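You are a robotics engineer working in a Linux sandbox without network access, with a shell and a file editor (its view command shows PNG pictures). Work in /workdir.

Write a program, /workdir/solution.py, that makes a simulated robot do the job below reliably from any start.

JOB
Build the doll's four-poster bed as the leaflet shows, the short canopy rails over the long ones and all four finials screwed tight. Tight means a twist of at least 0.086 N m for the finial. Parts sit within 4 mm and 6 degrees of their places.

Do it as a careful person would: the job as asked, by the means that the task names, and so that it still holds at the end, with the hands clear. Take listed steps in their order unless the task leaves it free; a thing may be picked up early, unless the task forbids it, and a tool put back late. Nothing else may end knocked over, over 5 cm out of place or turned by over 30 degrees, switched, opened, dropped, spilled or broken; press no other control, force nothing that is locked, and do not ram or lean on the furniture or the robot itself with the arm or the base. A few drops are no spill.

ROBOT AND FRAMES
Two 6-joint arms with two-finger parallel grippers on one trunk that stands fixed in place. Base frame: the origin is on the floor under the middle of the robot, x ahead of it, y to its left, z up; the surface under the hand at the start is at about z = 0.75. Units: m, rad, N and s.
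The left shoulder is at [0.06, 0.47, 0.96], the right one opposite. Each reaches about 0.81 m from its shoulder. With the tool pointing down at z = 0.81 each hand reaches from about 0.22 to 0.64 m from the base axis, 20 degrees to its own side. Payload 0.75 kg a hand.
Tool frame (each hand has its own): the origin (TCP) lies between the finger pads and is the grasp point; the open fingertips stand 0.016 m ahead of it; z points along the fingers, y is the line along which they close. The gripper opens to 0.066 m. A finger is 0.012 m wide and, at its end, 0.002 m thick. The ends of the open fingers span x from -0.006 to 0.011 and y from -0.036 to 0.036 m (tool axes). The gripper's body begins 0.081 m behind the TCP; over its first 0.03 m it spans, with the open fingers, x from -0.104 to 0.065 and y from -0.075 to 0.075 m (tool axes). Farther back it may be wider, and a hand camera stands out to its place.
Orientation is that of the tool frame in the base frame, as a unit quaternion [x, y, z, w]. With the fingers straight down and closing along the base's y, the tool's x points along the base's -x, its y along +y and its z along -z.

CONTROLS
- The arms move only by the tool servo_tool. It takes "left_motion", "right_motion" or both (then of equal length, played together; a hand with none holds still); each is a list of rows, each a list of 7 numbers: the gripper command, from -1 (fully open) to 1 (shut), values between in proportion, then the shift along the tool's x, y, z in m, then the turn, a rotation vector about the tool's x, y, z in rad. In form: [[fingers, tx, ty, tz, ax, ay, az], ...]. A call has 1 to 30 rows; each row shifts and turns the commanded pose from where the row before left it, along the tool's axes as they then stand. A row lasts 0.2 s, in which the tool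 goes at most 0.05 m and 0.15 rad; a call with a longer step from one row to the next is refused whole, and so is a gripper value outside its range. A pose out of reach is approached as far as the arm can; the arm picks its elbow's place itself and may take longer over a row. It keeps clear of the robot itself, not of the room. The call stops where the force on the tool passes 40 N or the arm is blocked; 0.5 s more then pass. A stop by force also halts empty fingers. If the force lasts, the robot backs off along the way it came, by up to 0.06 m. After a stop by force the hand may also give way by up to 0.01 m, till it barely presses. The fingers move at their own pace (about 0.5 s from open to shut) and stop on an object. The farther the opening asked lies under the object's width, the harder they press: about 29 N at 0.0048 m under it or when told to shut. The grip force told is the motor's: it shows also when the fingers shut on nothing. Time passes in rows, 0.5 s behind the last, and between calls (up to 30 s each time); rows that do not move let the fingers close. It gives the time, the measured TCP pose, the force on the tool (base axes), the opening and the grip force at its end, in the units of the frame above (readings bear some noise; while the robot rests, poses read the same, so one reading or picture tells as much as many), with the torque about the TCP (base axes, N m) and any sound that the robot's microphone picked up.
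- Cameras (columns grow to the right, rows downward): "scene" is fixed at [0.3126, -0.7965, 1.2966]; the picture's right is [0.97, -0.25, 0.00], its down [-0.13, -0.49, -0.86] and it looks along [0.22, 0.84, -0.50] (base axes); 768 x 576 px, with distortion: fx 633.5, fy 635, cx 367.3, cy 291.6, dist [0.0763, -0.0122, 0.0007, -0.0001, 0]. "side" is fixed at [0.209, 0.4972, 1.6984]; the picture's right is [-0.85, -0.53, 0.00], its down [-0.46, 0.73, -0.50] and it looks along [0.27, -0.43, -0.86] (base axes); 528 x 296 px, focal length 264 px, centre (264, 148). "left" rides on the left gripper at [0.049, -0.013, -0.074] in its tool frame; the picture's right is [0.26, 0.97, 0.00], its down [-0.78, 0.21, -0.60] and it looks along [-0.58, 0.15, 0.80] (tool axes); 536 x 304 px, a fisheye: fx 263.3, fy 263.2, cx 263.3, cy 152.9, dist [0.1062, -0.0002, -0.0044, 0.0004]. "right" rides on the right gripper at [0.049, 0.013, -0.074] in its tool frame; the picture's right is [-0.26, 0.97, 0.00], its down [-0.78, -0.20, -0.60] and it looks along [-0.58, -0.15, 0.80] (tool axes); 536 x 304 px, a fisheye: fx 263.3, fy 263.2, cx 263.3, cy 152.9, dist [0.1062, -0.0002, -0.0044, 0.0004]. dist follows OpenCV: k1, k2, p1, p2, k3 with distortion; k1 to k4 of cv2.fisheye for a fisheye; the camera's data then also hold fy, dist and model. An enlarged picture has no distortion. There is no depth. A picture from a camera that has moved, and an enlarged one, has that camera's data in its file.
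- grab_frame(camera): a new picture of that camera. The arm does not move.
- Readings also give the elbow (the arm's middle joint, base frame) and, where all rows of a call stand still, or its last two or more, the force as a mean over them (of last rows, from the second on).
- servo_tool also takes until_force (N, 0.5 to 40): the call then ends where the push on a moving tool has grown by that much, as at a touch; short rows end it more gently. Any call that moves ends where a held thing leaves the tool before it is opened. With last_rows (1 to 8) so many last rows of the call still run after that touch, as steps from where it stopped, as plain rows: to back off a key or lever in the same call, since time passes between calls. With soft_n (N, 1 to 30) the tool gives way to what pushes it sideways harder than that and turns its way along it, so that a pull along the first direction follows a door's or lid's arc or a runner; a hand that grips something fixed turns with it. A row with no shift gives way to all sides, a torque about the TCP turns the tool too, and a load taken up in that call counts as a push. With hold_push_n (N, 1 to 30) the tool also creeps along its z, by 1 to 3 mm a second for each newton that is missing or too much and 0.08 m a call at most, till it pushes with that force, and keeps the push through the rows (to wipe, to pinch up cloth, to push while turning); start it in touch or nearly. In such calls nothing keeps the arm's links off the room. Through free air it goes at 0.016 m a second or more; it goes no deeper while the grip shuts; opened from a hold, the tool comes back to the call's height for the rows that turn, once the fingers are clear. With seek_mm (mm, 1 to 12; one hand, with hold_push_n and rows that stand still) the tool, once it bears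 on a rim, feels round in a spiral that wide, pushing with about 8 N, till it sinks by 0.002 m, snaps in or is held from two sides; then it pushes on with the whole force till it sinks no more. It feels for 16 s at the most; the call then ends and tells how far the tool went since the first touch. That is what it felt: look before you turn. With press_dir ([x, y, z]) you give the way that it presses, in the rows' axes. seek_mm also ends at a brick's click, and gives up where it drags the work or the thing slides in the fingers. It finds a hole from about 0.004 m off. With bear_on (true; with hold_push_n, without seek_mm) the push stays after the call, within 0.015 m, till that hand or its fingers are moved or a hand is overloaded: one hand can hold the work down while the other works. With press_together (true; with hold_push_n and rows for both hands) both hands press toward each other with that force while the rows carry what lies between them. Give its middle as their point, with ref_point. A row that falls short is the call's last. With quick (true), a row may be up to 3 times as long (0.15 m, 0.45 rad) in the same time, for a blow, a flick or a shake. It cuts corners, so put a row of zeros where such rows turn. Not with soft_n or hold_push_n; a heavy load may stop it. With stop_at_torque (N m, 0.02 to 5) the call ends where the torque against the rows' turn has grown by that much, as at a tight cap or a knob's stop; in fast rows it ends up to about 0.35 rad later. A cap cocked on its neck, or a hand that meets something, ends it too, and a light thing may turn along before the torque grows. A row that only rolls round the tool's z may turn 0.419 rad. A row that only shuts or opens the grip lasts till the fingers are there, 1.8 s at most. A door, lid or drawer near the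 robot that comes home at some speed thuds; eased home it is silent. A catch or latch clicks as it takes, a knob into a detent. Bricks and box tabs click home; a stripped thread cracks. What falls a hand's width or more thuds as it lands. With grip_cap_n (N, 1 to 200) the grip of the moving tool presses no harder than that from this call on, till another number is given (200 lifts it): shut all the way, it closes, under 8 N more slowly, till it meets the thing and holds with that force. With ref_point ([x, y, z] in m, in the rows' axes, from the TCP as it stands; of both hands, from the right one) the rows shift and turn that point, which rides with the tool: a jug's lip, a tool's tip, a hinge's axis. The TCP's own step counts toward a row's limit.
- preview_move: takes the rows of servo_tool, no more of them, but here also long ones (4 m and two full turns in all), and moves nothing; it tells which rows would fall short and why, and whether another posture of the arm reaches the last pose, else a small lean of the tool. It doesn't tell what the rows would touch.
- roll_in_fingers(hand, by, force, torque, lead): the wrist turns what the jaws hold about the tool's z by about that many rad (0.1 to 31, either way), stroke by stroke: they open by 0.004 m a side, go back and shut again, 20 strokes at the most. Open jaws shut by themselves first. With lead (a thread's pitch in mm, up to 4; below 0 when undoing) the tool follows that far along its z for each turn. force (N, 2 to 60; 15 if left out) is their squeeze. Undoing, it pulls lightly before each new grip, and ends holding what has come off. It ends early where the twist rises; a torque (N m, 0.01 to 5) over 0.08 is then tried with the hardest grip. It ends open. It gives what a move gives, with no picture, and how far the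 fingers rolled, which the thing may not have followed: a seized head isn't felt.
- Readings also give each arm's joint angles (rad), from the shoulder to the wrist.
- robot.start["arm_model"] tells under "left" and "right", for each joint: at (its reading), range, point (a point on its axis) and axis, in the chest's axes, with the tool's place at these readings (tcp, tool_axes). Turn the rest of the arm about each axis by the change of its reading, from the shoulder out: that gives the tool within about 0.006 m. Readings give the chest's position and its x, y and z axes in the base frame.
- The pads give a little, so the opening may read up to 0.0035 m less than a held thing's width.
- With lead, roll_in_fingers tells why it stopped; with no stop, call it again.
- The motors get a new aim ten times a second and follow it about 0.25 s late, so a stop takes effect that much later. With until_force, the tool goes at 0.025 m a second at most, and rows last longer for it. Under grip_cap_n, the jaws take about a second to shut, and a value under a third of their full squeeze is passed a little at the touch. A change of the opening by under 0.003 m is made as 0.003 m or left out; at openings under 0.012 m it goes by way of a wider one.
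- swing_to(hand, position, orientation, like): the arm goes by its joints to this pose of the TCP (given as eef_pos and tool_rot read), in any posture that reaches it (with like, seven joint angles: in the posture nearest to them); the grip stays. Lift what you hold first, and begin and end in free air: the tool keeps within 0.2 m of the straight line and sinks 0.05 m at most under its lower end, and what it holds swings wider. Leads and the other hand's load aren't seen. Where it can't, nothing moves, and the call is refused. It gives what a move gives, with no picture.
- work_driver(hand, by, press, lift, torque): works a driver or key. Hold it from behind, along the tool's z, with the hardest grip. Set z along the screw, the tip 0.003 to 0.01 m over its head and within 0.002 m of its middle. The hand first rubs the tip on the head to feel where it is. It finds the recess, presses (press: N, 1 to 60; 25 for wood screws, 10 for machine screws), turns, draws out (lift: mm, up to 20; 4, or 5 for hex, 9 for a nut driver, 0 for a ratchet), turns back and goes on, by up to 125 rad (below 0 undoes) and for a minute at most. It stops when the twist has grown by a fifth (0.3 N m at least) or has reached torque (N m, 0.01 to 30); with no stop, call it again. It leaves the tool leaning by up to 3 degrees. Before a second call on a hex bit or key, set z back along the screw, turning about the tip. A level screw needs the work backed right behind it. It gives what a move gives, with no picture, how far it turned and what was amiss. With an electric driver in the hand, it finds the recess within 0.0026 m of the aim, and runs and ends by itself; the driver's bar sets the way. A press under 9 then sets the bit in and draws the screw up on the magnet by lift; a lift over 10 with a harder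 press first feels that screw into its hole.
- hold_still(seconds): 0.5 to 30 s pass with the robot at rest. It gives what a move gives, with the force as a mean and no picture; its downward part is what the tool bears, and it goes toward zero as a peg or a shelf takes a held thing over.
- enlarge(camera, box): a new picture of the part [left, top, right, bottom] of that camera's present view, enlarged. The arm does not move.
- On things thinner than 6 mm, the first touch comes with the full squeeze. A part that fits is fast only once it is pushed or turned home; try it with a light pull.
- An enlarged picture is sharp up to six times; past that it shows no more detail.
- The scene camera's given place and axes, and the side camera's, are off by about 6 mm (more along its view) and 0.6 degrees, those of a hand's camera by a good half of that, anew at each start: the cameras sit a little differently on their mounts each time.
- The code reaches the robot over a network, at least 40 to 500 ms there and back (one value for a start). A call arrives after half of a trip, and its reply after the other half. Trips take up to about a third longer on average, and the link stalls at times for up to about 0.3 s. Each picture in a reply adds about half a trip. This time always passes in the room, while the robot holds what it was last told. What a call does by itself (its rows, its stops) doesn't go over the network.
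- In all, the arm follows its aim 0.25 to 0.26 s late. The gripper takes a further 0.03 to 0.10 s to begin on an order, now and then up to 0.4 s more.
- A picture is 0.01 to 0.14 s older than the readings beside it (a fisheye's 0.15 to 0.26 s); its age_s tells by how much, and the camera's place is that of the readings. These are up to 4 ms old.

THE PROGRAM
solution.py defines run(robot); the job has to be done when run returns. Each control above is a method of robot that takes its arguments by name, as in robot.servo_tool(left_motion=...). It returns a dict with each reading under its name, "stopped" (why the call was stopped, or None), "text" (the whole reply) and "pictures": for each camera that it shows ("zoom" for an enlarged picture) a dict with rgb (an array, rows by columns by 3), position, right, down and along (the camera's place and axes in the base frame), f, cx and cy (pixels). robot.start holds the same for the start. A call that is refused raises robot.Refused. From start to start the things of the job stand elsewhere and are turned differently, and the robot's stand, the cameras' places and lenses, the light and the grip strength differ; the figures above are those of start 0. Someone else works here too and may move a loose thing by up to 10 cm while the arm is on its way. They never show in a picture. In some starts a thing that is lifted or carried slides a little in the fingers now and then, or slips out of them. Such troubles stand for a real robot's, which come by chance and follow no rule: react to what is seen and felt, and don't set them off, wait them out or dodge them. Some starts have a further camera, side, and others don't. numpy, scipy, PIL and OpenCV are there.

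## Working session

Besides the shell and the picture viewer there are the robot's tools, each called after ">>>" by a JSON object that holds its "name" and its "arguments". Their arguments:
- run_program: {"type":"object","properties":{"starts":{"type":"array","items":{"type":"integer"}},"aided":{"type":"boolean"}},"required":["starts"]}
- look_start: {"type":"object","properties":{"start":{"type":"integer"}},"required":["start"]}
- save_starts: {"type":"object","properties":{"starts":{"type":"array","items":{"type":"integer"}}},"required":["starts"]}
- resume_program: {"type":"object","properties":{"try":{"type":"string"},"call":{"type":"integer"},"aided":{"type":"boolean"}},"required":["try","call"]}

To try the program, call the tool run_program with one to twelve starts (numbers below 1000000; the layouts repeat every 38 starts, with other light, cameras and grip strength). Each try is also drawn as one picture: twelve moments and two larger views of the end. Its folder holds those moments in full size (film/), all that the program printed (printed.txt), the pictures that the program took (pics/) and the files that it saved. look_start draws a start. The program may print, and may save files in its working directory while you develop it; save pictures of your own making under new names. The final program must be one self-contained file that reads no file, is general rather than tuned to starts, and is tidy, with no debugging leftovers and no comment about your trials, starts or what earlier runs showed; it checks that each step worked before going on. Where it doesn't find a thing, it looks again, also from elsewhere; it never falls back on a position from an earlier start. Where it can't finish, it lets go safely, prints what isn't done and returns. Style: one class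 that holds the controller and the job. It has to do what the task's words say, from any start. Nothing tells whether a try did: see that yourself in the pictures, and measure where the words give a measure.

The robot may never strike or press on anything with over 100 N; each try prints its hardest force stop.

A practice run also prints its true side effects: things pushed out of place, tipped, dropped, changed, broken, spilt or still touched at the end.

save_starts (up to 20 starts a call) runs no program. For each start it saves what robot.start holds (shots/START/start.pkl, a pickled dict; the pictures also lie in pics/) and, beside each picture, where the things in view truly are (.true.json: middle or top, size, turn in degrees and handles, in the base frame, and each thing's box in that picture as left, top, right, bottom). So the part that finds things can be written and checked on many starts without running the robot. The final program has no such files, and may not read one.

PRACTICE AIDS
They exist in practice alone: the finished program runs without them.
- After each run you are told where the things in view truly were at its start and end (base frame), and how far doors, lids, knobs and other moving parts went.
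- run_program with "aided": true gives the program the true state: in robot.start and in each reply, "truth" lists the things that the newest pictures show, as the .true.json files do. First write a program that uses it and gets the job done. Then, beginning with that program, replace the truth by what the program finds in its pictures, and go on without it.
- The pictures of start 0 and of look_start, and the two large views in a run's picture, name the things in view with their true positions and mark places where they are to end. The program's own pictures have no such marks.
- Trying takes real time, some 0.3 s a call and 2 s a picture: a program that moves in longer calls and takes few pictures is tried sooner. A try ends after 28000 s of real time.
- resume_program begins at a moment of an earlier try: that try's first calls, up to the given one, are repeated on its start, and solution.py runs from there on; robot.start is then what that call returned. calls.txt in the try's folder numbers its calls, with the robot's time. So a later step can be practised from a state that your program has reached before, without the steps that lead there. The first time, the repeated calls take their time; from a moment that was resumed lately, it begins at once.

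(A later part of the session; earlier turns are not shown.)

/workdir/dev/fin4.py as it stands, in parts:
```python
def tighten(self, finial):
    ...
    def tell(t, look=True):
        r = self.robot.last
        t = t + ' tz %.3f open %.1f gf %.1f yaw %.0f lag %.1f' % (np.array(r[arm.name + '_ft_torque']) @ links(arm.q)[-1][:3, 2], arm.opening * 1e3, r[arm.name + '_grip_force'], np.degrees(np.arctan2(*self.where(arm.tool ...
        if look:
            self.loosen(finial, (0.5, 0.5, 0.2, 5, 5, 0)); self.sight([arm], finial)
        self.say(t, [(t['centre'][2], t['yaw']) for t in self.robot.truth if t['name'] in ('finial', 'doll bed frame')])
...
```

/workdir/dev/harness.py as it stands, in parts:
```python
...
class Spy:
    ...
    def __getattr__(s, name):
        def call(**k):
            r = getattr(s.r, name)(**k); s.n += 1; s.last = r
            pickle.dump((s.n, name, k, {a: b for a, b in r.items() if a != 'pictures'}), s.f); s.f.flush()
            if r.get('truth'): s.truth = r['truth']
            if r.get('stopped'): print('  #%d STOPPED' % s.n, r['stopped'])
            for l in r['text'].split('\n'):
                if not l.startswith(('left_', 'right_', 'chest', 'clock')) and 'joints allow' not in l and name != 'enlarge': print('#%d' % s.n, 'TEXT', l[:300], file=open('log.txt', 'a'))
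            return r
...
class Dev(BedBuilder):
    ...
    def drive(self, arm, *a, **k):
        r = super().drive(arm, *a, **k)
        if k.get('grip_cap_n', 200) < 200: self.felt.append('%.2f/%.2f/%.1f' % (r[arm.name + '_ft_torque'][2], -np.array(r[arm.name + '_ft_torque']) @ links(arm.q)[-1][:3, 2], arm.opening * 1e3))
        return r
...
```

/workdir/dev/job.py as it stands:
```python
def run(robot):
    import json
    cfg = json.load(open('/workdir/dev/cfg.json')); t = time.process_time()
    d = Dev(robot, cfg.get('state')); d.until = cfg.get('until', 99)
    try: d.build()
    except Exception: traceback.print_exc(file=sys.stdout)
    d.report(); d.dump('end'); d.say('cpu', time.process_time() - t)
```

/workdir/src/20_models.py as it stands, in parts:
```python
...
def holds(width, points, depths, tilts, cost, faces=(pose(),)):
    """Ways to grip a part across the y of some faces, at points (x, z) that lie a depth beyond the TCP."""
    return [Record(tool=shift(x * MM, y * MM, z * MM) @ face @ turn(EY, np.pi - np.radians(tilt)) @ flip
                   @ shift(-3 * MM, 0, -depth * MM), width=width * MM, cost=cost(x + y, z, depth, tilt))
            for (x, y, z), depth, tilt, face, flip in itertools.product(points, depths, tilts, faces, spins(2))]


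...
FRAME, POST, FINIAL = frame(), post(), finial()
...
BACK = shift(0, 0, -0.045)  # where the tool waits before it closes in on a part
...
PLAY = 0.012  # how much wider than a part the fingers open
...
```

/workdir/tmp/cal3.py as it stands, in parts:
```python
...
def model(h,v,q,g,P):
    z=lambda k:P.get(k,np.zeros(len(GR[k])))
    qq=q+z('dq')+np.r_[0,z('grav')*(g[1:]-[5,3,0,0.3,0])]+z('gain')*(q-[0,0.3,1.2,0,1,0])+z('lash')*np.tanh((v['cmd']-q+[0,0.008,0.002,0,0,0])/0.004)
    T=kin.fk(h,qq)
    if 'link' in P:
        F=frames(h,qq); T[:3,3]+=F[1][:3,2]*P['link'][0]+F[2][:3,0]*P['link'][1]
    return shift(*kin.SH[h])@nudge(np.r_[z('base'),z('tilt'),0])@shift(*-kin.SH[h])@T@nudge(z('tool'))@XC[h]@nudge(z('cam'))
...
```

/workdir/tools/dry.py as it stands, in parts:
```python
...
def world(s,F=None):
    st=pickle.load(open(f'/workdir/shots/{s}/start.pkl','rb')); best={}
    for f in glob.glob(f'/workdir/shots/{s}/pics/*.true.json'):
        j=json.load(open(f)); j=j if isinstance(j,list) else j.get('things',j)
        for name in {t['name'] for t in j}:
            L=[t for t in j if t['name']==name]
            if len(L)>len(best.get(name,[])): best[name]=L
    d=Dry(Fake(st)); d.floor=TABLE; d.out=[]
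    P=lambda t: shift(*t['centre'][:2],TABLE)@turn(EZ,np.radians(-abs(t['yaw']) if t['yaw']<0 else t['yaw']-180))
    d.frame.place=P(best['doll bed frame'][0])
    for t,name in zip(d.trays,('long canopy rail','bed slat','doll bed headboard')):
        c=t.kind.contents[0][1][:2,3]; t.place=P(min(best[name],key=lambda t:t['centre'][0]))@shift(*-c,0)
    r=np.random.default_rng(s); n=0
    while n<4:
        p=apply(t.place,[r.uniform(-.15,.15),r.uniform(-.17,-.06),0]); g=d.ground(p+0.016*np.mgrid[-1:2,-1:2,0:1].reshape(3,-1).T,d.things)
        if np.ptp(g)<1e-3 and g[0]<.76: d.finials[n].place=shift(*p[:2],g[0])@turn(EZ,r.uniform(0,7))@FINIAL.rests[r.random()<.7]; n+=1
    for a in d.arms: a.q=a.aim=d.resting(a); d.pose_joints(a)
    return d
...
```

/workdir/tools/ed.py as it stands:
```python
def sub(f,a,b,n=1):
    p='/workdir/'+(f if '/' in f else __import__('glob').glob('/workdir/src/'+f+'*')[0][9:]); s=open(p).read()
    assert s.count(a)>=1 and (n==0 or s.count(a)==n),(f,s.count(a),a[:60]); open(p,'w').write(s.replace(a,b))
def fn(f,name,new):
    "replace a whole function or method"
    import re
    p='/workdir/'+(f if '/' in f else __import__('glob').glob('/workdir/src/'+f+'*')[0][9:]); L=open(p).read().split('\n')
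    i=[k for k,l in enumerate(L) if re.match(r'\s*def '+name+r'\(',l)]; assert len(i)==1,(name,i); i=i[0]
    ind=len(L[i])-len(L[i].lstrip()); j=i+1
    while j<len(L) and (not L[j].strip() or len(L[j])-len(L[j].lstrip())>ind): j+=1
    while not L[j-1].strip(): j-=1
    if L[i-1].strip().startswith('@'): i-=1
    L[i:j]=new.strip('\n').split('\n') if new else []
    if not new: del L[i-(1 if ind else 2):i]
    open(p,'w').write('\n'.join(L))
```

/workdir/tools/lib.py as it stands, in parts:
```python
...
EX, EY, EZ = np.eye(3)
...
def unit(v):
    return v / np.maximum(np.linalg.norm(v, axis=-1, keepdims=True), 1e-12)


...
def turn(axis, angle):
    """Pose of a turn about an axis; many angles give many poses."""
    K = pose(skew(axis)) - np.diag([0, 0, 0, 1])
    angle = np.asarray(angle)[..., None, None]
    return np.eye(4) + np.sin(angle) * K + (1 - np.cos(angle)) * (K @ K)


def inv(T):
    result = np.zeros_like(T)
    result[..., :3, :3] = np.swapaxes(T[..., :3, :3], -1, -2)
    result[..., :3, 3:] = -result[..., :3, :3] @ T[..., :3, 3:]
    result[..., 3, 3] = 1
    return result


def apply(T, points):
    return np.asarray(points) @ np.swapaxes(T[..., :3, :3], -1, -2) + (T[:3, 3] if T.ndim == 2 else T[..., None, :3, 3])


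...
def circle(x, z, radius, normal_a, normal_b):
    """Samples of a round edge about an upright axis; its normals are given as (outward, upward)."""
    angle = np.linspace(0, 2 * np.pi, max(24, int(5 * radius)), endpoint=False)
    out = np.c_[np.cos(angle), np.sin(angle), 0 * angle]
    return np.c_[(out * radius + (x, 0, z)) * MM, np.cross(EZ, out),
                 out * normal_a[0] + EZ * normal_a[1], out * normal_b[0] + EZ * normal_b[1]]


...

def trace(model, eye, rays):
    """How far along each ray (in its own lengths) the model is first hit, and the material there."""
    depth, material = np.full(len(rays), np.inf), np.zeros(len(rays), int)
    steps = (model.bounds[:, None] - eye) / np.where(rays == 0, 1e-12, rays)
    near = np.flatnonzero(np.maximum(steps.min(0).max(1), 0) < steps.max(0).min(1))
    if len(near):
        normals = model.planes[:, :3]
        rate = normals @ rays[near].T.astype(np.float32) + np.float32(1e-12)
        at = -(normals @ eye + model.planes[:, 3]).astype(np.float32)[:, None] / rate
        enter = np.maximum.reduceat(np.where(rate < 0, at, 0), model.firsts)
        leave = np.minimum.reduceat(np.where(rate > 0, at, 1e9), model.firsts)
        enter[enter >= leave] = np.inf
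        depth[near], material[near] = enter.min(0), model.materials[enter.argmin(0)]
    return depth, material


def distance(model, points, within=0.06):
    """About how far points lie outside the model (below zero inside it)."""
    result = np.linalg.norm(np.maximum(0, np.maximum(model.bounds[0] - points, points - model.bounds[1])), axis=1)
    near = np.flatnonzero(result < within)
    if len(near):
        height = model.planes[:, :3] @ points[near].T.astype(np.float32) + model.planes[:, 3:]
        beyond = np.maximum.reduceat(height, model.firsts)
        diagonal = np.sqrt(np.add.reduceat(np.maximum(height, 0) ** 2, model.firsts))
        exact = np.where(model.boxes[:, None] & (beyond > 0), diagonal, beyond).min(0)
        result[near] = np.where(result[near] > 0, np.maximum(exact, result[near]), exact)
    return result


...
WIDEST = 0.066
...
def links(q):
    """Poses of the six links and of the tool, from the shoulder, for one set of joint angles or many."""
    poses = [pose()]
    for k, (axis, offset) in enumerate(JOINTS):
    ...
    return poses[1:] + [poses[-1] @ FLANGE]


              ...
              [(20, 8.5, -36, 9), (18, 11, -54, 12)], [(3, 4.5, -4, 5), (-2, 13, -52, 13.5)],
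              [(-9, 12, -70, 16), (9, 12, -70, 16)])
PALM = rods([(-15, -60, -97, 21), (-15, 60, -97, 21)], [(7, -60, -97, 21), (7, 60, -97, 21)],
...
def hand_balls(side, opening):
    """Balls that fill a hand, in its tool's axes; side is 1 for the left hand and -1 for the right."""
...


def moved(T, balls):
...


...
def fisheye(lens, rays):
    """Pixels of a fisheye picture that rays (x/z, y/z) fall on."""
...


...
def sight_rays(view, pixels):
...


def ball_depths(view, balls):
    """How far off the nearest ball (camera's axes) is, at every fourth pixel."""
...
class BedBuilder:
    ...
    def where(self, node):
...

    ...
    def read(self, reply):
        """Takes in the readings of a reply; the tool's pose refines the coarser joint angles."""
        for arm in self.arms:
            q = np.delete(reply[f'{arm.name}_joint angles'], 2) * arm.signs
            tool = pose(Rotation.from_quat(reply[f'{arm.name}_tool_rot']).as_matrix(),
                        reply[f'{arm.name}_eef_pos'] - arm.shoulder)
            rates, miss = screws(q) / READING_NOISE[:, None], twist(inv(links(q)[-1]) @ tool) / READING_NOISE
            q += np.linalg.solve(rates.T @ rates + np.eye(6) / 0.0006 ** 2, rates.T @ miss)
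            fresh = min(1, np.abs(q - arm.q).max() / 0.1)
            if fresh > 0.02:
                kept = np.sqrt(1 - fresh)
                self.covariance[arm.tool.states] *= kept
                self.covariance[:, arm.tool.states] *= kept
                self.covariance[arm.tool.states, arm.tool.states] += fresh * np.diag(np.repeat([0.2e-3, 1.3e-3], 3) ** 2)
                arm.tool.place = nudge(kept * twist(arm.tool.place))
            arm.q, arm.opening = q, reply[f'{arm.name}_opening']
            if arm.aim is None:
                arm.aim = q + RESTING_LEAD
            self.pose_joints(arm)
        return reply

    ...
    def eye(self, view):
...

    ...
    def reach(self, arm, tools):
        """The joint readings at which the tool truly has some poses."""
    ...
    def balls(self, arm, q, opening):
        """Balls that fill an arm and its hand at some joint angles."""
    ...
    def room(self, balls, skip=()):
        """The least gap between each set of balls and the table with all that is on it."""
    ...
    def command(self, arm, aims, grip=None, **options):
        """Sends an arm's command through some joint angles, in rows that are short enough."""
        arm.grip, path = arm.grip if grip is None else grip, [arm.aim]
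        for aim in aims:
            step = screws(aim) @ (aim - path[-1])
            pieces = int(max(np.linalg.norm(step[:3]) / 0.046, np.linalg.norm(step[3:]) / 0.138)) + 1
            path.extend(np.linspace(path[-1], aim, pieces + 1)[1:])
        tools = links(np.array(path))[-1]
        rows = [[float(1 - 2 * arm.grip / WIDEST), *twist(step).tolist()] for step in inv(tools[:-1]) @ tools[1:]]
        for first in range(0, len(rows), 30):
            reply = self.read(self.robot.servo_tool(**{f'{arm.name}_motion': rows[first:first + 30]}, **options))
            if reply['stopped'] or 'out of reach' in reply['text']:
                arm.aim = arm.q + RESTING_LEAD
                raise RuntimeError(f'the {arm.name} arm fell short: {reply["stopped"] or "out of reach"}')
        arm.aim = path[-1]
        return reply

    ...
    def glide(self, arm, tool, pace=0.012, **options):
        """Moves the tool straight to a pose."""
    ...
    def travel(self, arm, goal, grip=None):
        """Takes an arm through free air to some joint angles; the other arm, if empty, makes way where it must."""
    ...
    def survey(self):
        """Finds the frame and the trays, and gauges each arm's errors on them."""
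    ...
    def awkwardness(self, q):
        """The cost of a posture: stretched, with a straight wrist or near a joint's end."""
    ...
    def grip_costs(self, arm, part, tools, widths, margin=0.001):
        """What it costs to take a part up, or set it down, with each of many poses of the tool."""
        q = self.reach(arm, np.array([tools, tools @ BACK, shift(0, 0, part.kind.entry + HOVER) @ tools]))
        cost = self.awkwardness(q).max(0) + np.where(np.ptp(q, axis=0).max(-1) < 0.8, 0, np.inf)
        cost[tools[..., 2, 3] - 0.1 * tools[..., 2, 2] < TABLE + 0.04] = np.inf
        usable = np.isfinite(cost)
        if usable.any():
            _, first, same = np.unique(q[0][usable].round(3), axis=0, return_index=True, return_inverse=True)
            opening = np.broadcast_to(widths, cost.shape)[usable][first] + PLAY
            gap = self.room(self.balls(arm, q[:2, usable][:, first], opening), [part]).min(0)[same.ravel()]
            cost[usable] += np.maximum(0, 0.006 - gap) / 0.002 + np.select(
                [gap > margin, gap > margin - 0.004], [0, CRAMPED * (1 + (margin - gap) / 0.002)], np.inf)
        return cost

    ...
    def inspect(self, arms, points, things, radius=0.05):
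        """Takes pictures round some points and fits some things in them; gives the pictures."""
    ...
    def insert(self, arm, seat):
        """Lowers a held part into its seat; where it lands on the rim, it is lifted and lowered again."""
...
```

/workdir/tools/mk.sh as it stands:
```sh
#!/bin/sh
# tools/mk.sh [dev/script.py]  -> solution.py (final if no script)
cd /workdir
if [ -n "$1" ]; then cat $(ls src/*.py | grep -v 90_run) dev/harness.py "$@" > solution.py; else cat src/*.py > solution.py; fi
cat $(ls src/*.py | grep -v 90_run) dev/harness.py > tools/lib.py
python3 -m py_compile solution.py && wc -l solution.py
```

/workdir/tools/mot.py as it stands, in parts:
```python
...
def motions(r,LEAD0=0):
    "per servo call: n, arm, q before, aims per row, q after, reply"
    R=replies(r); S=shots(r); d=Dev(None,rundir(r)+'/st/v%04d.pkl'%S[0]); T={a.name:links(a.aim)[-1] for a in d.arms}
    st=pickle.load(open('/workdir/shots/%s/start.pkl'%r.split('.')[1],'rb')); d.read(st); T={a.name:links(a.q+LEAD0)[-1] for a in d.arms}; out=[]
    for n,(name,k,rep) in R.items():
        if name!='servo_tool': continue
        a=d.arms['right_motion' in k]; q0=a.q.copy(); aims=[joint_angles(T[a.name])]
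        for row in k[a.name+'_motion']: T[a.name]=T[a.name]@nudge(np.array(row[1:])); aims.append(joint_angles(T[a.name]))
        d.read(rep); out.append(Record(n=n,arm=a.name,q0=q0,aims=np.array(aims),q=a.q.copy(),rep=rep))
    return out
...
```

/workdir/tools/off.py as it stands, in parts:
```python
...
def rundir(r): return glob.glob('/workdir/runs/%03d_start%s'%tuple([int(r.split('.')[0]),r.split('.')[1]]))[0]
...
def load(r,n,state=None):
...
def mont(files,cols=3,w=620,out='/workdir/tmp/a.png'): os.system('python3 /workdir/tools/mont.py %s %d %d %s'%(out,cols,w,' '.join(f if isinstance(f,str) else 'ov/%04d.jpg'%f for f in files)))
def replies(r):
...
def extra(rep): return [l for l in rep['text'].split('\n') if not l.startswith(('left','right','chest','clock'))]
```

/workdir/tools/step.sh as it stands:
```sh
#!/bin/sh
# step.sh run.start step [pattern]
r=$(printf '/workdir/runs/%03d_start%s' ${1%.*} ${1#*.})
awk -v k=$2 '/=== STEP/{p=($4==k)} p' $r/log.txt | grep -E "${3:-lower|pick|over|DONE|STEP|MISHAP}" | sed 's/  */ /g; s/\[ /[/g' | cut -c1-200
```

View /workdir/tmp/a.png

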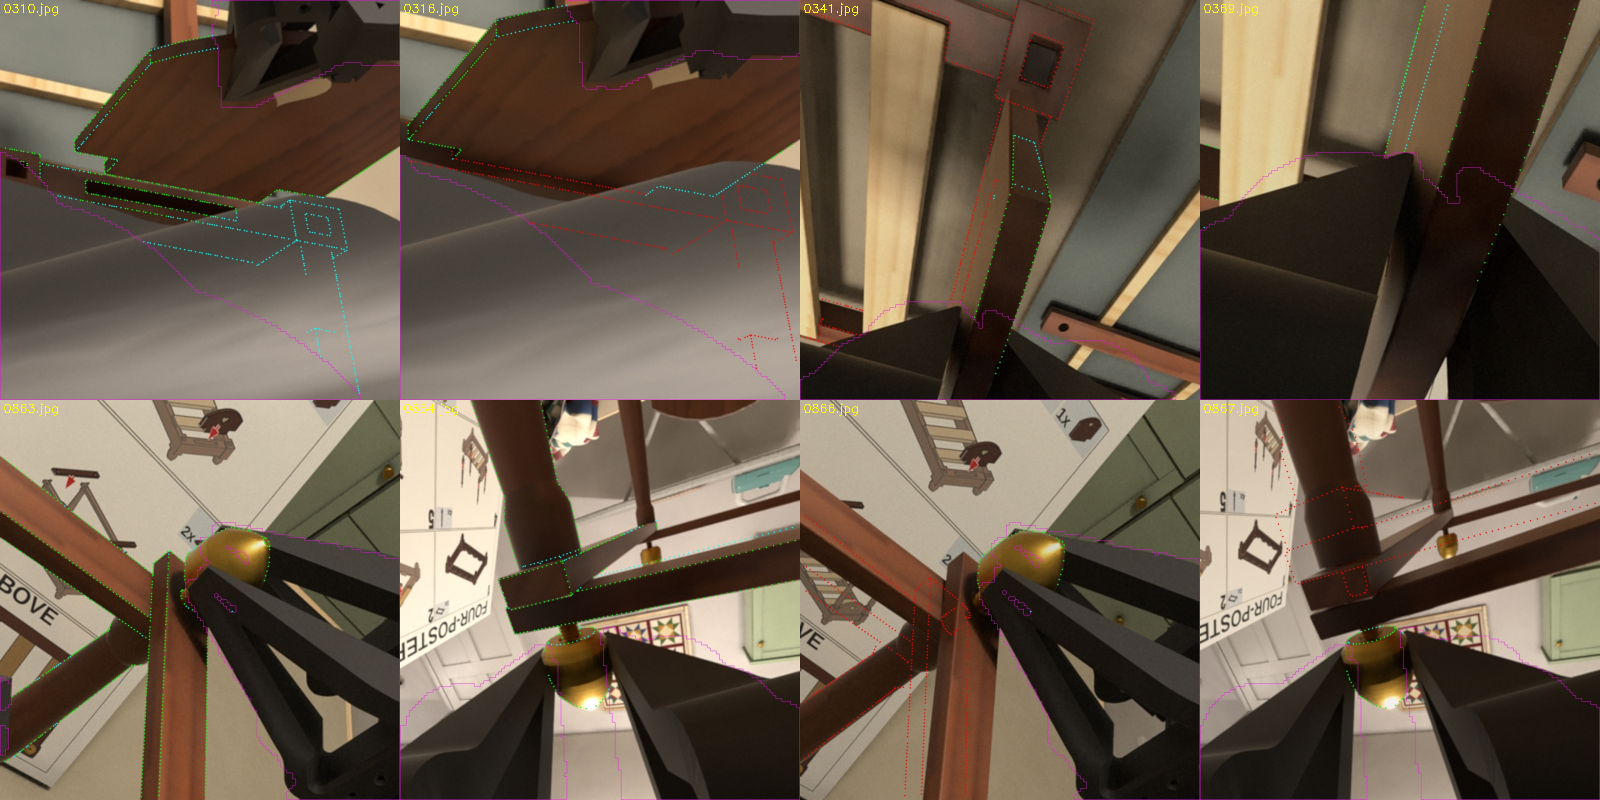

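```bash
cd /workdir && for s in 2 3 5 13 17; do for k in 14 15 16 17; do tools/step.sh 22.$s $k "lower|DONE" | sed 's/sd.*//; s/#[0-9]* //; s/lower -. //' | tr '\n' ' '| cut -c1-170; echo; done; done | grep .; cat > tmp/t.py <<'E'
import sys; sys.path.insert(0,'/workdir/tools')
from off import *
np.set_printoptions(precision=2)
d,v=load('22.17',310); E=d.eye(v); print(E[:3,3],E[:3,:3].T,[a.q for a in d.arms])
for a in d.arms: print([ (d.where(a.base)@T)[:3,3] for T in links(a.q)[2:4]], d.where(a.tool)[:3,3])
E
python3 tmp/t.py; ls runs/022_start17/film; python3 tools/mont.py tmp/a.png 3 520 shots/17/pics/000_scene.png shots/1/pics/000_scene.png start0/pics/000_side.png runs/022_start17/ov/0341.jpg runs/022_start17/ov/0311.jpg runs/022_start17/ov/0340.jpg
```

```text
[-0.5 -0.6 5.5] -> [-0.3 -0.7 0.6]  [-0.3 -0.7 0.6] -> [-0.4 -0.8 0.4]  DONE [-0.1 0.3 0.4 15.6 0.8 2.2] 
[-1.2 -0.2 6.1] -> [-0.1 1.1 -0. ]  [-0.1 1.1 -0. ] -> [0.3 0.5 0.1]  DONE [0.2 0. 0.2 13.1 -18.9 -3.7] 
[1.1 0. 5.2] -> [-0.3 -0. 0.3]  [-0.3 -0. 0.3] -> [-0.3 -0.1 0.3]  DONE [-0.3 0.7 0.3 21.2 -1.4 0.1] 
[0.5 -0.4 7.4] -> [-0.7 0.8 0.2]  [-0.7 0.8 0.2] -> [-0.5 0.6 0.1]  DONE [1. 0.7 0.4 4.9 -27. -0.2] 
[1.3 0.4 5.3] -> [-0. -0.2 0.5]  [-0. -0.2 0.5] -> [-0.6 -0.1 0.5]  DONE [-1.1 -0.2 0.5 7.2 13.3 4.2] 
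[0.4 -0.5 6.7] -> [-0.1 -0. 0.3]  [-0.1 -0. 0.3] -> [-0.1 -0.1 0.2]  DONE [0.2 -0.1 0.3 4.4 -0.2 2.9] 
[-0.4 -0.7 7.8] -> [0.1 0.2 0.3]  [0.1 0.2 0.3] -> [0. 0.9 0.2]  DONE [-0.2 0.7 0.3 10.4 -19.7 -5.7] 
[0.6 -0.7 7.2] -> [-0.2 -0.1 0.4]  [-0.2 -0.1 0.4] -> [-0.3 0.1 0.4]  DONE [0.2 0.1 0.2 7.3 4. 2.1] 
[-0.8 -0. 8.7] -> [-1. 0.8 0. ]  [-1. 0.8 0. ] -> [-0.7 0.8 0.1]  DONE [1.4 4.2 0.2 -1.9 12.7 3.4] 
[0.1 0.6 8.7] -> [0. 0.2 0.1]  [0. 0.2 0.1] -> [0.1 -0. 0.1]  DONE [-0.6 -0.5 0.2 -5.9 5.3 -3.3] 
[-0.3 1. 5.6] -> [-0.1 0.1 0.2]  [-0.1 0.1 0.2] -> [-0.3 0. 0.2]  DONE [0.2 -0.4 0.2 13.1 -6.5 -0.5] 
[-2.1 0.2 7.4] -> [0.5 0.1 0.2]  [0.5 0.1 0.2] -> [0. -0. 0.4]  DONE [-0.5 0.3 0. 21.7 -1.2 2. ] 
[0.4 0. 5.4] -> [-0.1 0.1 0.3]  [-0.1 0.1 0.3] -> [-0.1 0.1 0.2]  DONE [0.3 0.2 0.4 -9.4 1.5 -2.7] 
[0.1 -0.4 5.9] -> [0.1 -0.2 0.5]  [0.1 -0.2 0.5] -> [-0.4 -0. 0.5]  DONE [0.3 -0.4 0.5 -3.4 -7.8 5.4] 
[-0.9 -0.1 4.9] -> [0.2 0.3 0.2]  [0.2 0.3 0.2] -> [0.1 -0. 0.1]  DONE [0.1 0.2 0.4 1.6 -12.1 3.7] 
[0.1 0.7 5.6] -> [0.4 0.4 0.4]  [0.4 0.4 0.4] -> [0.3 0.6 0.4]  DONE [-0.4 -0.5 -0. 3.3 -27.3 -9.6] 
[-0.2 -1. 4.4] -> [-0.9 0.3 0.4]  [-0.9 0.3 0.4] -> [-0.8 0.5 0.5]  DONE [0.4 -0.4 0.3 4.5 -5.3 1.5] 
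[0.8 1. 6.7] -> [-0.4 0. 0.2]  [-0.4 0. 0.2] -> [0. 0.1 0.4]  DONE [0. 0.2 0.2 -12.8 4.5 -3.3] 
[0.1 -0.3 7.2] -> [-0.3 -0.1 0.8]  [0.3 -0.4 6.6] -> [-0.2 -0.1 0.7]  [-0.2 -1.2 7.3] -> [-0.1 -0.1 0.7]  [-0.7 0.4 6.4] -> [0. 0.1 0.7]  [0.1 -0.5 7.2] -> [-0.1 -0.2 0.8
[ 0.35 -0.14  1.16] [[ 0.96  0.27  0.02]
 [ 0.25 -0.86 -0.44]
 [-0.1   0.43 -0.9 ]] [array([-0.62,  0.83,  0.81,  0.1 ,  1.34, -0.78]), array([0.51, 0.15, 1.7 , 1.15, 1.27, 1.14])]
[array([0.25, 0.32, 1.12]), array([0.49, 0.14, 1.1 ])] [0.54 0.14 0.91]
[array([ 0.14, -0.42,  1.25]), array([ 0.4 , -0.28,  1.17])] [ 0.35 -0.1   1.07]
00_0s.png
01_63s.png
02_128s.png
03_290s.png
04_446s.png
05_703s.png
06_968s.png
07_1200s.png
08_1484s.png
09_2043s.png
10_2522s.png
11_3022s.png
```

View /workdir/tmp/a.png

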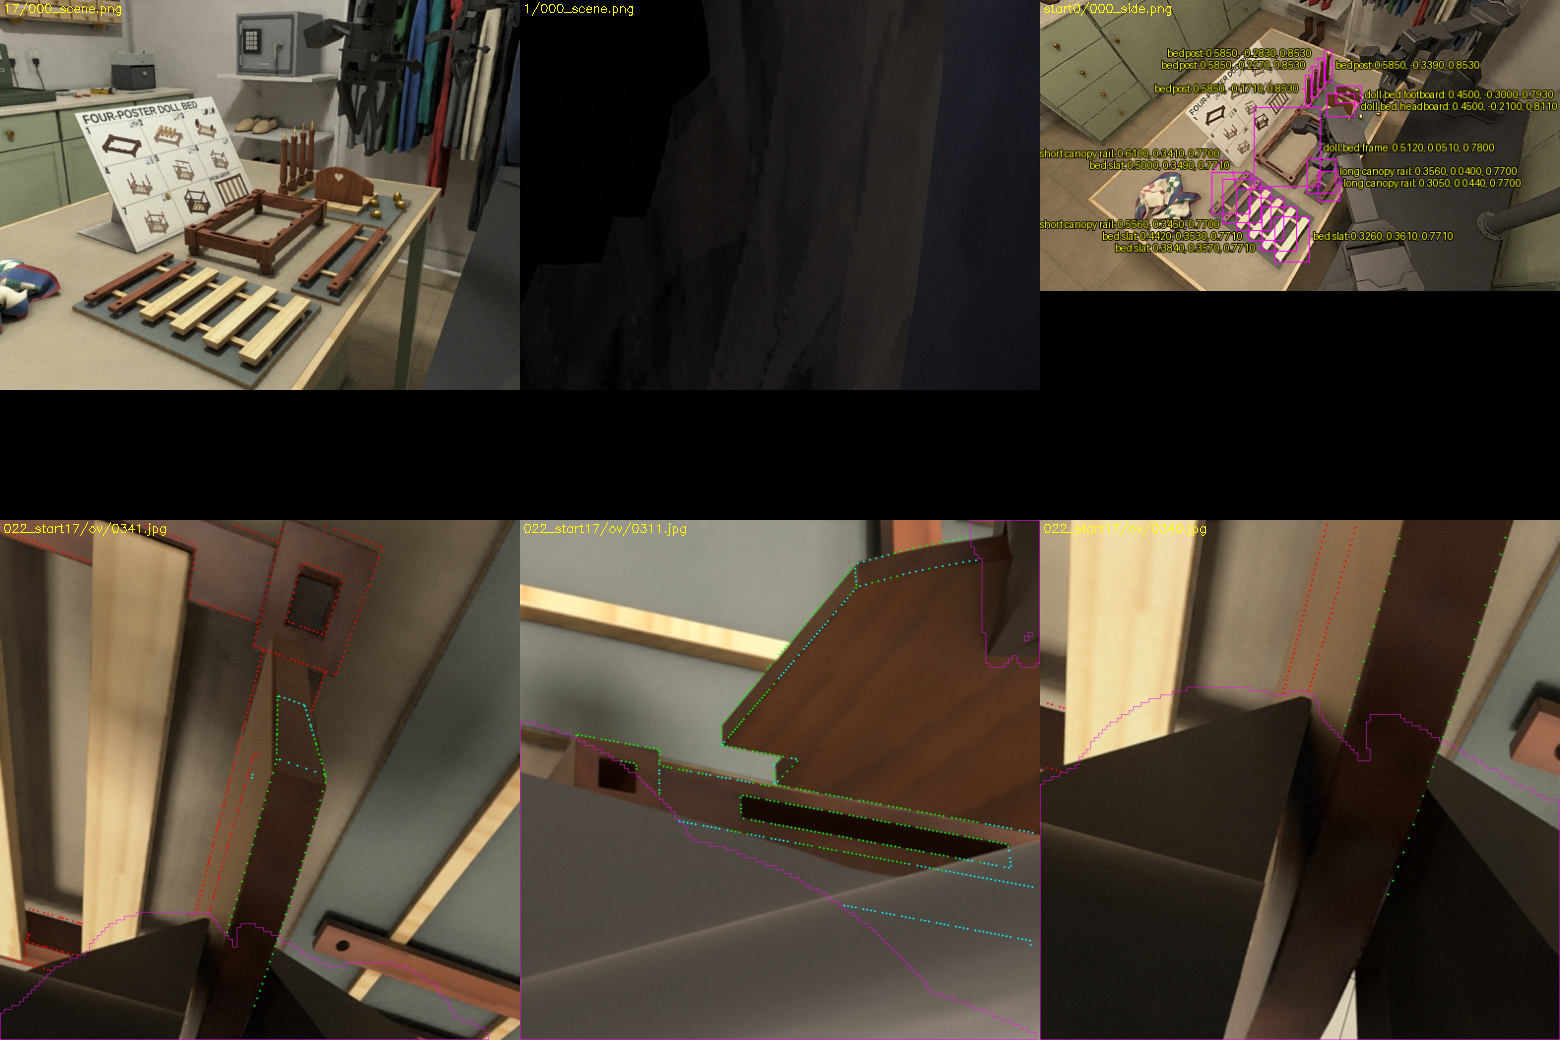

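```bash
cd /workdir && cat > tmp/t.py <<'E'
import sys; sys.path.insert(0,'/workdir/tools')
from off import *
for r,n0 in (('22.3',651),('22.16',103),('22.17',216),('22.17',616)):
    R=replies(r); print(r)
    for n in range(n0-4,n0+2):
        name,k,rep=R[n]
        if name=='servo_tool':
            a='right' if 'right_motion' in k else 'left'
            print(' ',n,a[0],len(k[a+'_motion']),rep['clock'],rep[a+'_eef_pos'],rep[a+'_opening'],rep[a+'_grip_force'],[e[:18] for e in extra(rep)])
# finger mask on raw fisheye
d=Dev(None,rundir('22.17')+'/st/task00.pkl'); st=pickle.load(open('/workdir/shots/17/start.pkl','rb')); ims=[]
for a in d.arms:
    im=cv2.resize(st['pictures'][a.name]['rgb'][...,::-1],None,fx=1.45,fy=1.45); im=(255*(im/255)**.6).astype(np.uint8)
    v=Record(f=200,centre=np.array([400,300.]),size=np.array([800,600]))
    dep=ball_depths(v,moved(inv(a.camera.place),hand_balls(a.side,WIDEST)))
    for c in cv2.findContours((dep<5).astype(np.uint8),cv2.RETR_LIST,cv2.CHAIN_APPROX_NONE)[0]:
        for p in fisheye(a.lens,sight_rays(v,c[:,0]*4+1.5)[:,:2]): cv2.circle(im,tuple((p*1.45).astype(int)),1,(255,0,255),-1)
    for x in np.arange(-1,1.1,.25):
        for y in np.arange(-.5,.8,.25): cv2.circle(im,tuple((fisheye(a.lens,np.array([[x,y]]))[0]*1.45).astype(int)),2,(0,255,0),-1)
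    ims.append(im)
cv2.imwrite('/workdir/tmp/a.png',np.hstack(ims))
E
python3 tmp/t.py
```

```text
22.3
  647 r 5 1148.9 [0.3662, -0.3402, 0.7759] 0.033 0.1 []
  648 r 2 1150.3 [0.3661, -0.3402, 0.7756] 0.0194 31.5 []
  649 r 6 1152.2 [0.3659, -0.3399, 0.8] 0.0194 32.4 []
  651 r 30 1155.4 [0.4283, -0.4033, 0.9168] 0.0 24.6 ['stopped in row 6 (']
  652 r 2 1156.6 [0.4283, -0.4033, 0.9168] 0.0 24.2 []
22.16
  99 l 5 300.5 [0.3278, 0.1584, 0.7746] 0.038 0.0 []
  100 l 2 301.8 [0.3277, 0.1586, 0.7743] 0.0249 26.4 []
  101 l 6 303.6 [0.3269, 0.1595, 0.8026] 0.0249 27.4 []
  103 l 27 306.7 [0.3459, 0.2148, 0.8851] 0.0 21.6 ['stopped in row 8 (']
  104 l 2 307.9 [0.3459, 0.2148, 0.8851] 0.0 21.0 []
22.17
  212 l 5 439.1 [0.5618, 0.3634, 0.7874] 0.0378 0.0 []
  213 l 2 440.4 [0.5618, 0.3633, 0.7869] 0.0249 28.0 []
  214 l 6 442.2 [0.5616, 0.3635, 0.815] 0.0249 28.3 []
  216 l 16 444.6 [0.559, 0.2664, 0.9237] 0.0 22.0 ['stopped in row 4 (']
  217 l 2 445.6 [0.559, 0.2665, 0.9237] 0.0 22.0 []
22.17
  613 r 2 1157.8 [0.403, -0.0555, 0.7956] 0.03 0.0 []
  614 r 5 1159.4 [0.4037, -0.0351, 0.7732] 0.03 0.1 []
  615 r 2 1160.7 [0.4042, -0.0338, 0.7739] 0.0168 28.2 []
  616 r 9 1163.5 [0.4022, -0.0348, 0.8202] 0.0 21.4 ['stopped in row 8 (']
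  617 r 2 1164.5 [0.4022, -0.0348, 0.8202] 0.0 21.8 []
```

View /workdir/tmp/a.png

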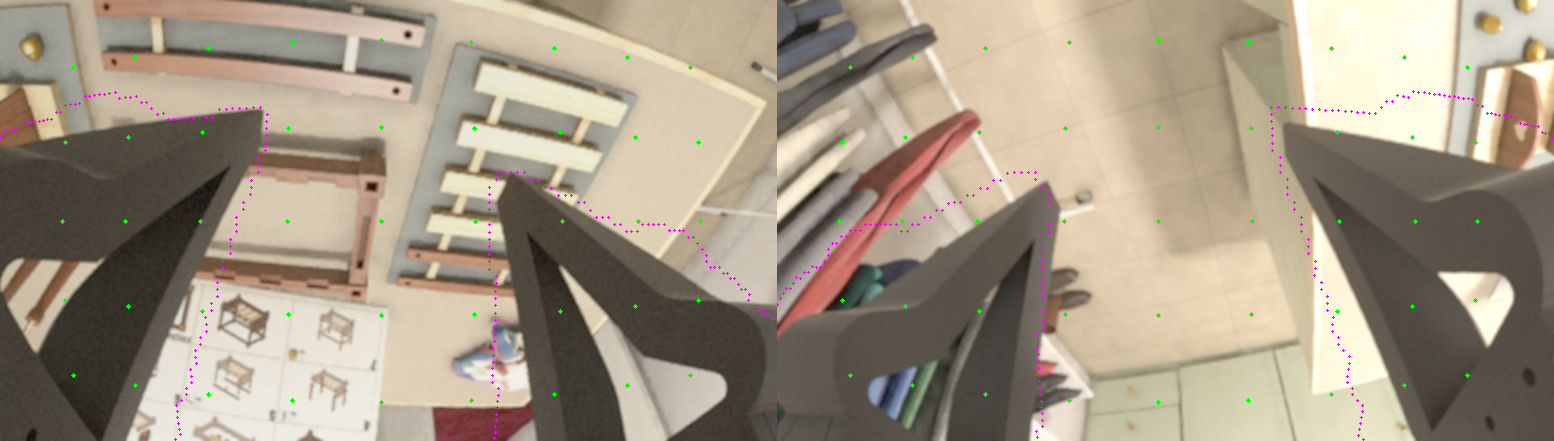

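```bash
cd /workdir && cat > tmp/t.py <<'E'
import sys; sys.path.insert(0,'/workdir/tools')
from off import *
import json
R=replies('22.16'); print([t for t in R[124][2]['truth'] if t['name']=='bed slat'][0]); print({t['name'] for n in R for t in R[n][2].get('truth',[])})
R=replies('22.17'); print([t for t in R[879][2]['truth'] if t['name']=='bedpost'][:1])
for s in (2,3,5,8,9,13,16,17):
    d=Dev(None,rundir('22.%d'%s)+'/st/task02.pkl'); L=set()
    for f in glob.glob(f'/workdir/shots/{s}/pics/*.true.json'):
        j=json.load(open(f)); j=j if isinstance(j,list) else j.get('things',j)
        L|={tuple(np.rint(np.array(t['centre'])*1e3).astype(int).tolist()) for t in j if t['name']=='finial'}
    print(s,[np.rint(apply(f.place,FINIAL.model.middle)*1e3).astype(int).tolist() for f in d.finials],L, d.trays[2].place[:2,3]*1e3)
E
python3 tmp/t.py; grep -E "STEP|MISH|slat" runs/022_start5/log.txt | awk '{n=substr($1,2)+0} n>1145' | sed 's/  */ /g; s/\[ /[/g' | cut -c1-150 | head -40
```

```text
{'name': 'bed slat', 'centre': [0.331, 0.245, 0.771], 'size': [0.163, 0.026, 0.01], 'yaw': -73.0, 'tilt': 180, 'foot_top_z': [0.766, 0.776]}
{'long canopy rail', 'doll bed footboard', 'short canopy rail', 'bedpost', 'finial', 'doll bed frame', 'doll bed headboard', 'bed slat'}
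[{'name': 'bedpost', 'centre': [0.313, -0.568, 0.01], 'size': [0.02, 0.02, 0.189], 'yaw': 170.0, 'tilt': 91, 'foot_top_z': [-0.001, 0.021]}]
2 [[307, -361, 760], [307, -239, 760], [350, -325, 769], [379, -426, 769]] {(291, -241, 760)} [ 465.3 -352.7]
3 [[282, -359, 759], [302, -247, 768], [360, -448, 768], [358, -337, 768]] {(307, -250, 768)} [ 446.2 -351.3]
5 [[297, -177, 760], [362, -210, 768], [395, -318, 768], [345, -133, 771]] {(335, -121, 771)} [ 461.2 -215.6]
8 [[309, -234, 769], [334, -166, 770], [545, -291, 768], [424, -56, 761]] {(422, -59, 760)} [ 452.9 -202. ]
9 [[332, -161, 761], [304, -260, 769], [330, -300, 769], [318, -385, 771]] {(311, -170, 760)} [ 430.2 -295.8]
13 [[313, -306, 767], [358, -264, 768], [360, -165, 768], [468, -148, 768]] {(366, -168, 768)} [ 445.8 -251.9]
16 [[296, -369, 760], [338, -377, 771], [414, -273, 760], [531, -487, 769]] {(411, -274, 760)} [ 453.8 -404.2]
17 [[367, -331, 768], [395, -229, 768], [422, -306, 769], [385, -382, 770]] {(397, -236, 768)} [ 499.6 -296. ]
#1146 === STEP ch task24 check the finished bed cpu 144 10:15:45
#1149 trk slat 14 q0.77 l1149:73/0.77 h1 [-0. 0. 0. 1.7 -0.2 0.1]
#1149 trk slat 15 q0.78 l1149:62/0.78 h3 [0.2 0.5 0.1 -31.3 -27.3 15.4] 0.63 0.64 0.78
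#1149 trk slat 16 q0.72 l1149:49/0.72 h3 [-0.1 0.1 -0.1 -5.6 -4.9 -1.5] 0.68 0.72 0.71
#1149 trk slat 17 q0.78 l1149:75/0.78 h1 [-0. -0. 0. -3. 0.2 0.3]
#1154 === STEP 1 task25 fit a slat cpu 146 10:16:10
#1155 MISHAP RuntimeError('the left arm finds no clear way') install/install/fetch/pick/pick/travel
#1155 === STEP re task26 recover cpu 154 10:16:22
#1157 trk slat 14 q0.66 l1157:74/0.66 h3 [-0. 0. 0. -0.8 -0.1 0. ] 0.66 0.66 0.66
#1157 LOST slat 15 q0.34 l1157:78/0.34 h3 [0. 0. 0. 0. 0. 0.] 0.34 0.49 0.63
#1157 trk slat 16 q0.72 l1157:76/0.72 h3 [-0.1 0.1 0.1 0.8 0.7 -1.2] 0.72 0.70 0.67
#1157 trk slat 17 q0.94 l1157:51/0.94 h1 [-0. 0. -0. 0. -0.2 -0.1]
#1161 trk slat 15 q0.98 l1161:60/0.98 h1 [-0.1 0.1 0. 0.1 6.6 -1.5]
#1161 === STEP ch task27 check the finished bed cpu 156 10:16:43
#1165 trk slat 14 q0.70 l1165:97/0.70 h3 [-0. -0. 0. -0.8 -0.2 -0.1] 0.70 0.67 0.66
#1165 trk slat 15 q0.67 l1165:89/0.67 h3 [0.5 -0.4 0.2 50.6 -13.1 -22.8] 0.34 0.60 0.67
#1165 trk slat 16 q0.81 l1165:79/0.81 h1 [-0. 0.1 0. 3.4 1. 0.1]
#1165 trk slat 17 q0.75 l1165:106/0.75 h3 [0. 0.2 -0. -1.9 2.5 1.8] 0.72 0.75 0.74
#1169 === STEP 1 task28 fit a slat cpu 157 10:17:12
#1172 trk slat 15 q1.00 l1172:199/1.00 h1 [0. 0.6 -0. 1.9 3.1 17.8]
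#1177 trk slat 15 q0.95 l1177:103/0.95 h1 [0. 0.1 -0.4 0.9 12.8 3.4]
#1179 trk slat 15 q0.94 l1179:108/0.94 h1 [-1. 0. -0.4 -4.1 17. -3. ]
#1183 trk slat 15 q0.87 r1181:122/0.73 r1182:180/0.90 l1183:108/0.96 h1 [0.3 -0. -0.5 6.9 -3.3 0.1]
#1188 trk slat 15 q0.89 r1186:126/0.79 r1187:176/0.97 l1188:110/0.88 h1 [-0. 0. -0. 2.3 2.1 0.9]
#1194 trk slat 15 q0.91 r1192:109/0.82 r1193:171/0.96 l1194:110/0.92 h1 [-0. 0. 0.1 -0.2 2.9 1.4]
#1198 trk slat 15 q0.96 r1196:110/0.95 r1197:169/0.96 l1198:110/0.97 h1 [0.1 0. 0.1 0.6 3.7 0.1]
#1205 trk slat 15 q0.96 l1202:128/0.95 l1203:159/0.96 r1204:212/0.95 r1205:170/0.98 h1 [0.1 0. -0. 14.7 -1.3 0.3]
#1205 === STEP ch task29 check the finished bed cpu 165 10:18:46
#1210 trk slat 14 q0.81 l1210:92/0.81 h3 [-0.3 0.4 0.4 31.5 -11.3 -8.7] 0.71 0.71 0.81
#1210 trk slat 15 q0.92 l1210:16/0.92 h1 [-0. -0. 0. -1.1 -0.2 -0.3]
#1210 trk slat 16 q0.88 l1210:56/0.88 h1 [-0. 0. 0. -1.9 0.9 1.1]
#1210 trk slat 17 q0.84 l1210:90/0.84 h1 [0. -0.1 0.1 -2.3 0. -0.2]
#1214 see l slat tray 10 n56 q0.98 s0.2 [-0. -0. 0. 0. 0. 0.1]
#1221 10 slat tray [475.4 386.4 758. ] [0. -0. -92.8] rel [475.4 386.4 750. 0.4 -0.2 -1618.8]
#1221 14 slat [533.3 61.5 805.3] [-0.8 -2. -176.2] rel [29.3 0.5 50.2 9.7 -24.7 -1576.1]
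#1221 15 slat [529. 119.2 805.1] [0.9 0.1 4.2] rel [-28.7 0.3 50.1 11.4 12.2 1571.8]
#1221 16 slat [524.8 177.1 805.2] [-0.2 0.2 4.1] rel [-86.7 0.2 50.2 -5.4 -0.6 1570.4]
#1221 17 slat [537.4 3.7 805.1] [-0.5 0. 4.1] rel [87.3 0.5 50. -7. -5.9 1571. ]
```

```bash
cd /workdir && cp -r src tmp/src_v2 && cat > tmp/e.py <<'E'
import sys; sys.path.insert(0,'/workdir/tools')
from ed import *
# memory
sub('10','''def trace(model''','''def batches(chosen, size=4000):
    """The numbers of the chosen entries, a batch at a time."""
    numbers = np.flatnonzero(chosen)
    return [numbers[first:first + size] for first in range(0, len(numbers), size)]


def trace(model''')
sub('10','''    near = np.flatnonzero(np.maximum(steps.min(0).max(1), 0) < steps.max(0).min(1))
    if len(near):''','''    for near in batches(np.maximum(steps.min(0).max(1), 0) < steps.max(0).min(1)):''')
sub('10','''    near = np.flatnonzero(result < within)
    if len(near):''','''    for near in batches(result < within):''')
sub('70','''            opening = np.broadcast_to(widths, cost.shape)[usable][first] + PLAY
            gap = self.room(self.balls(arm, q[:2, usable][:, first], opening), [part]).min(0)[same.ravel()]
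''','''            q, opening = q[:2, usable][:, first], np.broadcast_to(widths, cost.shape)[usable][first] + PLAY
            gap = np.concatenate([self.room(self.balls(arm, q[:, k], opening[k]), [part]).min(0)
                                  for k in batches(opening, 300)])[same.ravel()]
''')
sub('15','''[(-9, 12, -70, 16), (9, 12, -70, 16)])''','''[(-9, 12, -70, 16), (9, 12, -70, 16)], [(12, 22, -64, 14), (10, 34, -72, 14)])''')
E
python3 tmp/e.py; tools/mk.sh dev/job.py; cat > tmp/t.py <<'E'
import sys; sys.path.insert(0,'/workdir/tools')
from off import *
N=[310,311,316,317,340,341]
for n in N: load('22.17',n)
mont(N,6,260)
E
python3 tmp/t.py;  python3 -c "
import sys,runpy,resource
sys.argv=['dry','5','16']; runpy.run_path('tools/dry.py',run_name='__main__'); print(resource.getrusage(0).ru_maxrss/1e3)"
```

```text
1921 solution.py
5 [516. 106.] calls 189 rows 2033 overs 4 downs 2 cpu 19 l22/t35 r10/t55 l45/t0 r20/t35
16 [520. -91.] calls 175 rows 1882 overs 4 downs 0 cpu 14 l11/t55 r19/t35 r46/t0 l20/t25
249.104
```

View /workdir/tmp/a.png

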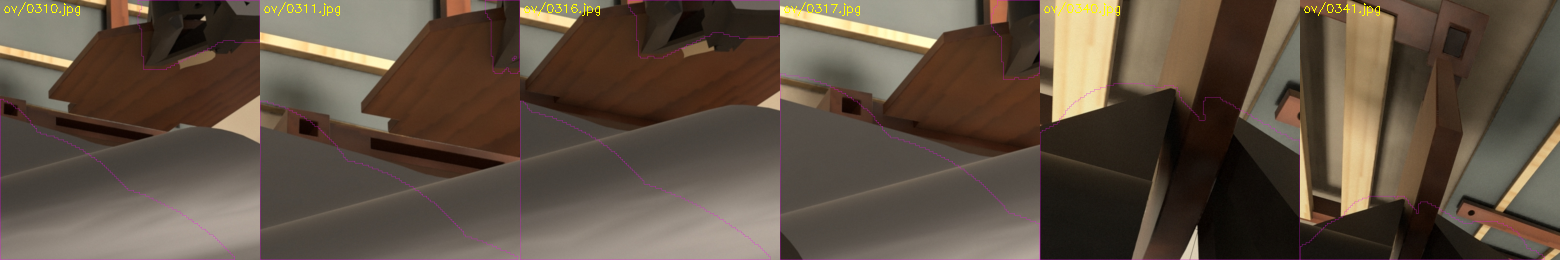

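```bash
cd /workdir && cat > tmp/t.py <<'E'
import sys; sys.path.insert(0,'/workdir/tools')
from off import *
d,v=load('22.17',310); a=d.arms[1]; E=inv(d.where(a.tool))@d.eye(v)
r1=unit(E[:3,:3]@sight_rays(v,np.array([[205,127.]])*536/260)[0]); o=E[:3,3]
g=np.mgrid[0:3:.005,-1:1:.005].reshape(2,-1).T; k=np.linalg.norm(fisheye(a.lens,g)-(512,113),axis=1).argmin(); r2=unit(a.camera.place[:3,:3]@np.r_[g[k],1])
o1=o-EY*a.opening/2; o2=o-EY*.033; s=np.linalg.lstsq(np.c_[r1,-r2],o2-o1,rcond=None)[0]; print(a.opening,(o1+s[0]*r1)*1e3,(o2+s[1]*r2)*1e3,r1*10,r2*10)
r3=unit(E[:3,:3]@sight_rays(v,np.array([[0,180.]])*536/260)[0]); print(o1*1e3,r3*10)
E
python3 tmp/t.py
```

```text
0.0213 [  0.8  50.8 -12.8] [  1.9  50.7 -11.9] [-5.4  5.3  6.5] [-4.6  6.7  5.8]
[ 52.5   0.2 -74.9] [-6.3  2.5  7.3]
```

```bash
cd /workdir && cat > tmp/e.py <<'E'
import sys; sys.path.insert(0,'/workdir/tools')
from ed import *
sub('15','''[(12, 22, -64, 14), (10, 34, -72, 14)])''','''[(19, 13, -36, 7), (22, 20, -50, 8.5)])''')
E
python3 tmp/e.py; tools/mk.sh dev/job.py; cat > tmp/t.py <<'E'
import sys; sys.path.insert(0,'/workdir/tools')
from off import *
N=[310,311,316,317,340,341]
for n in N: load('22.17',n)
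mont(N,6,260)
E
python3 tmp/t.py
```

```text
1921 solution.py
```

View /workdir/tmp/a.png

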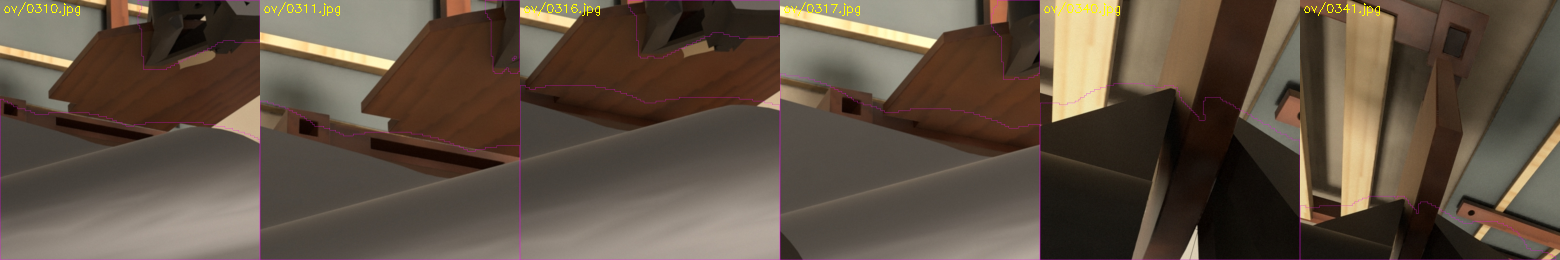

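```bash
cd /workdir && cat > dev/tq.py <<'E'
def run(robot):
    d = Dev(robot)
    try:
        d.survey(); arm = d.arms[1]; post = max((t for t in d.things if t.kind is POST), key=lambda t: d.where(t)[1, 3])
        for tilt in (15, 35, 55):
            g = holds(18, [(0, 0, 160)], (8,), (tilt,), lambda *_: 0)
            G = np.array([[turn(EZ, y - np.radians(np.arange(0, 46, 2.5))) @ h.tool for y in np.arange(0, 6.28, 0.1)] for h in g]).reshape(-1, 19, 4, 4)
            q = d.reach(arm, d.where(post) @ G); c = d.awkwardness(q).max(1) + 100 * (d.room(d.balls(arm, q[:, ::6], 0.03), [post]).min(1) < 0.003); G = G[c.argmin()]
            print('tilt', tilt, c.min())
            if c.min() > 50: continue
            d.travel(arm, d.reach(arm, d.where(post) @ G[0] @ BACK), 0.032)
            for grip, lim in ((0.03, 0.02), (0.03, 0.05), (0, 0.03), (0, 0.06), (0, 0.1), (0, 0.15)):
                d.inspect([arm], (d.where(post) @ G[0])[:3, 3], [post])
                for _ in range(2): d.glide(arm, d.where(post) @ G[0], pace=0.006)
                r0 = d.command(arm, [arm.aim] * 2, grip, grip_cap_n=25); path = d.reach(arm, d.where(post) @ G)
                try: d.drive(arm, path, free=False, stop_at_torque=lim)
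                except RuntimeError as e: pass
                r = d.robot.last; k = np.abs(path - arm.q).sum(1).argmin()
                print(' ', grip, lim, 'deg', k * 2.5, r0['right_ft_torque'][2], r['right_ft_torque'][2], '%.2f' % (-np.array(r['right_ft_torque']) @ links(arm.q)[-1][:3, 2]), arm.opening)
                d.drive(arm, path[np.r_[k:0:-3, 0]], 0.032, wait=1, grip_cap_n=200)
            d.glide(arm, d.where(arm.tool) @ BACK)
    except Exception: traceback.print_exc(file=sys.stdout)
E
sed -i "s/if r.get('stopped'): print('  #%d STOPPED' % s.n, r\['stopped'\])/pass/" dev/harness.py; tools/mk.sh dev/tq.py
```

```text
1936 solution.py
```

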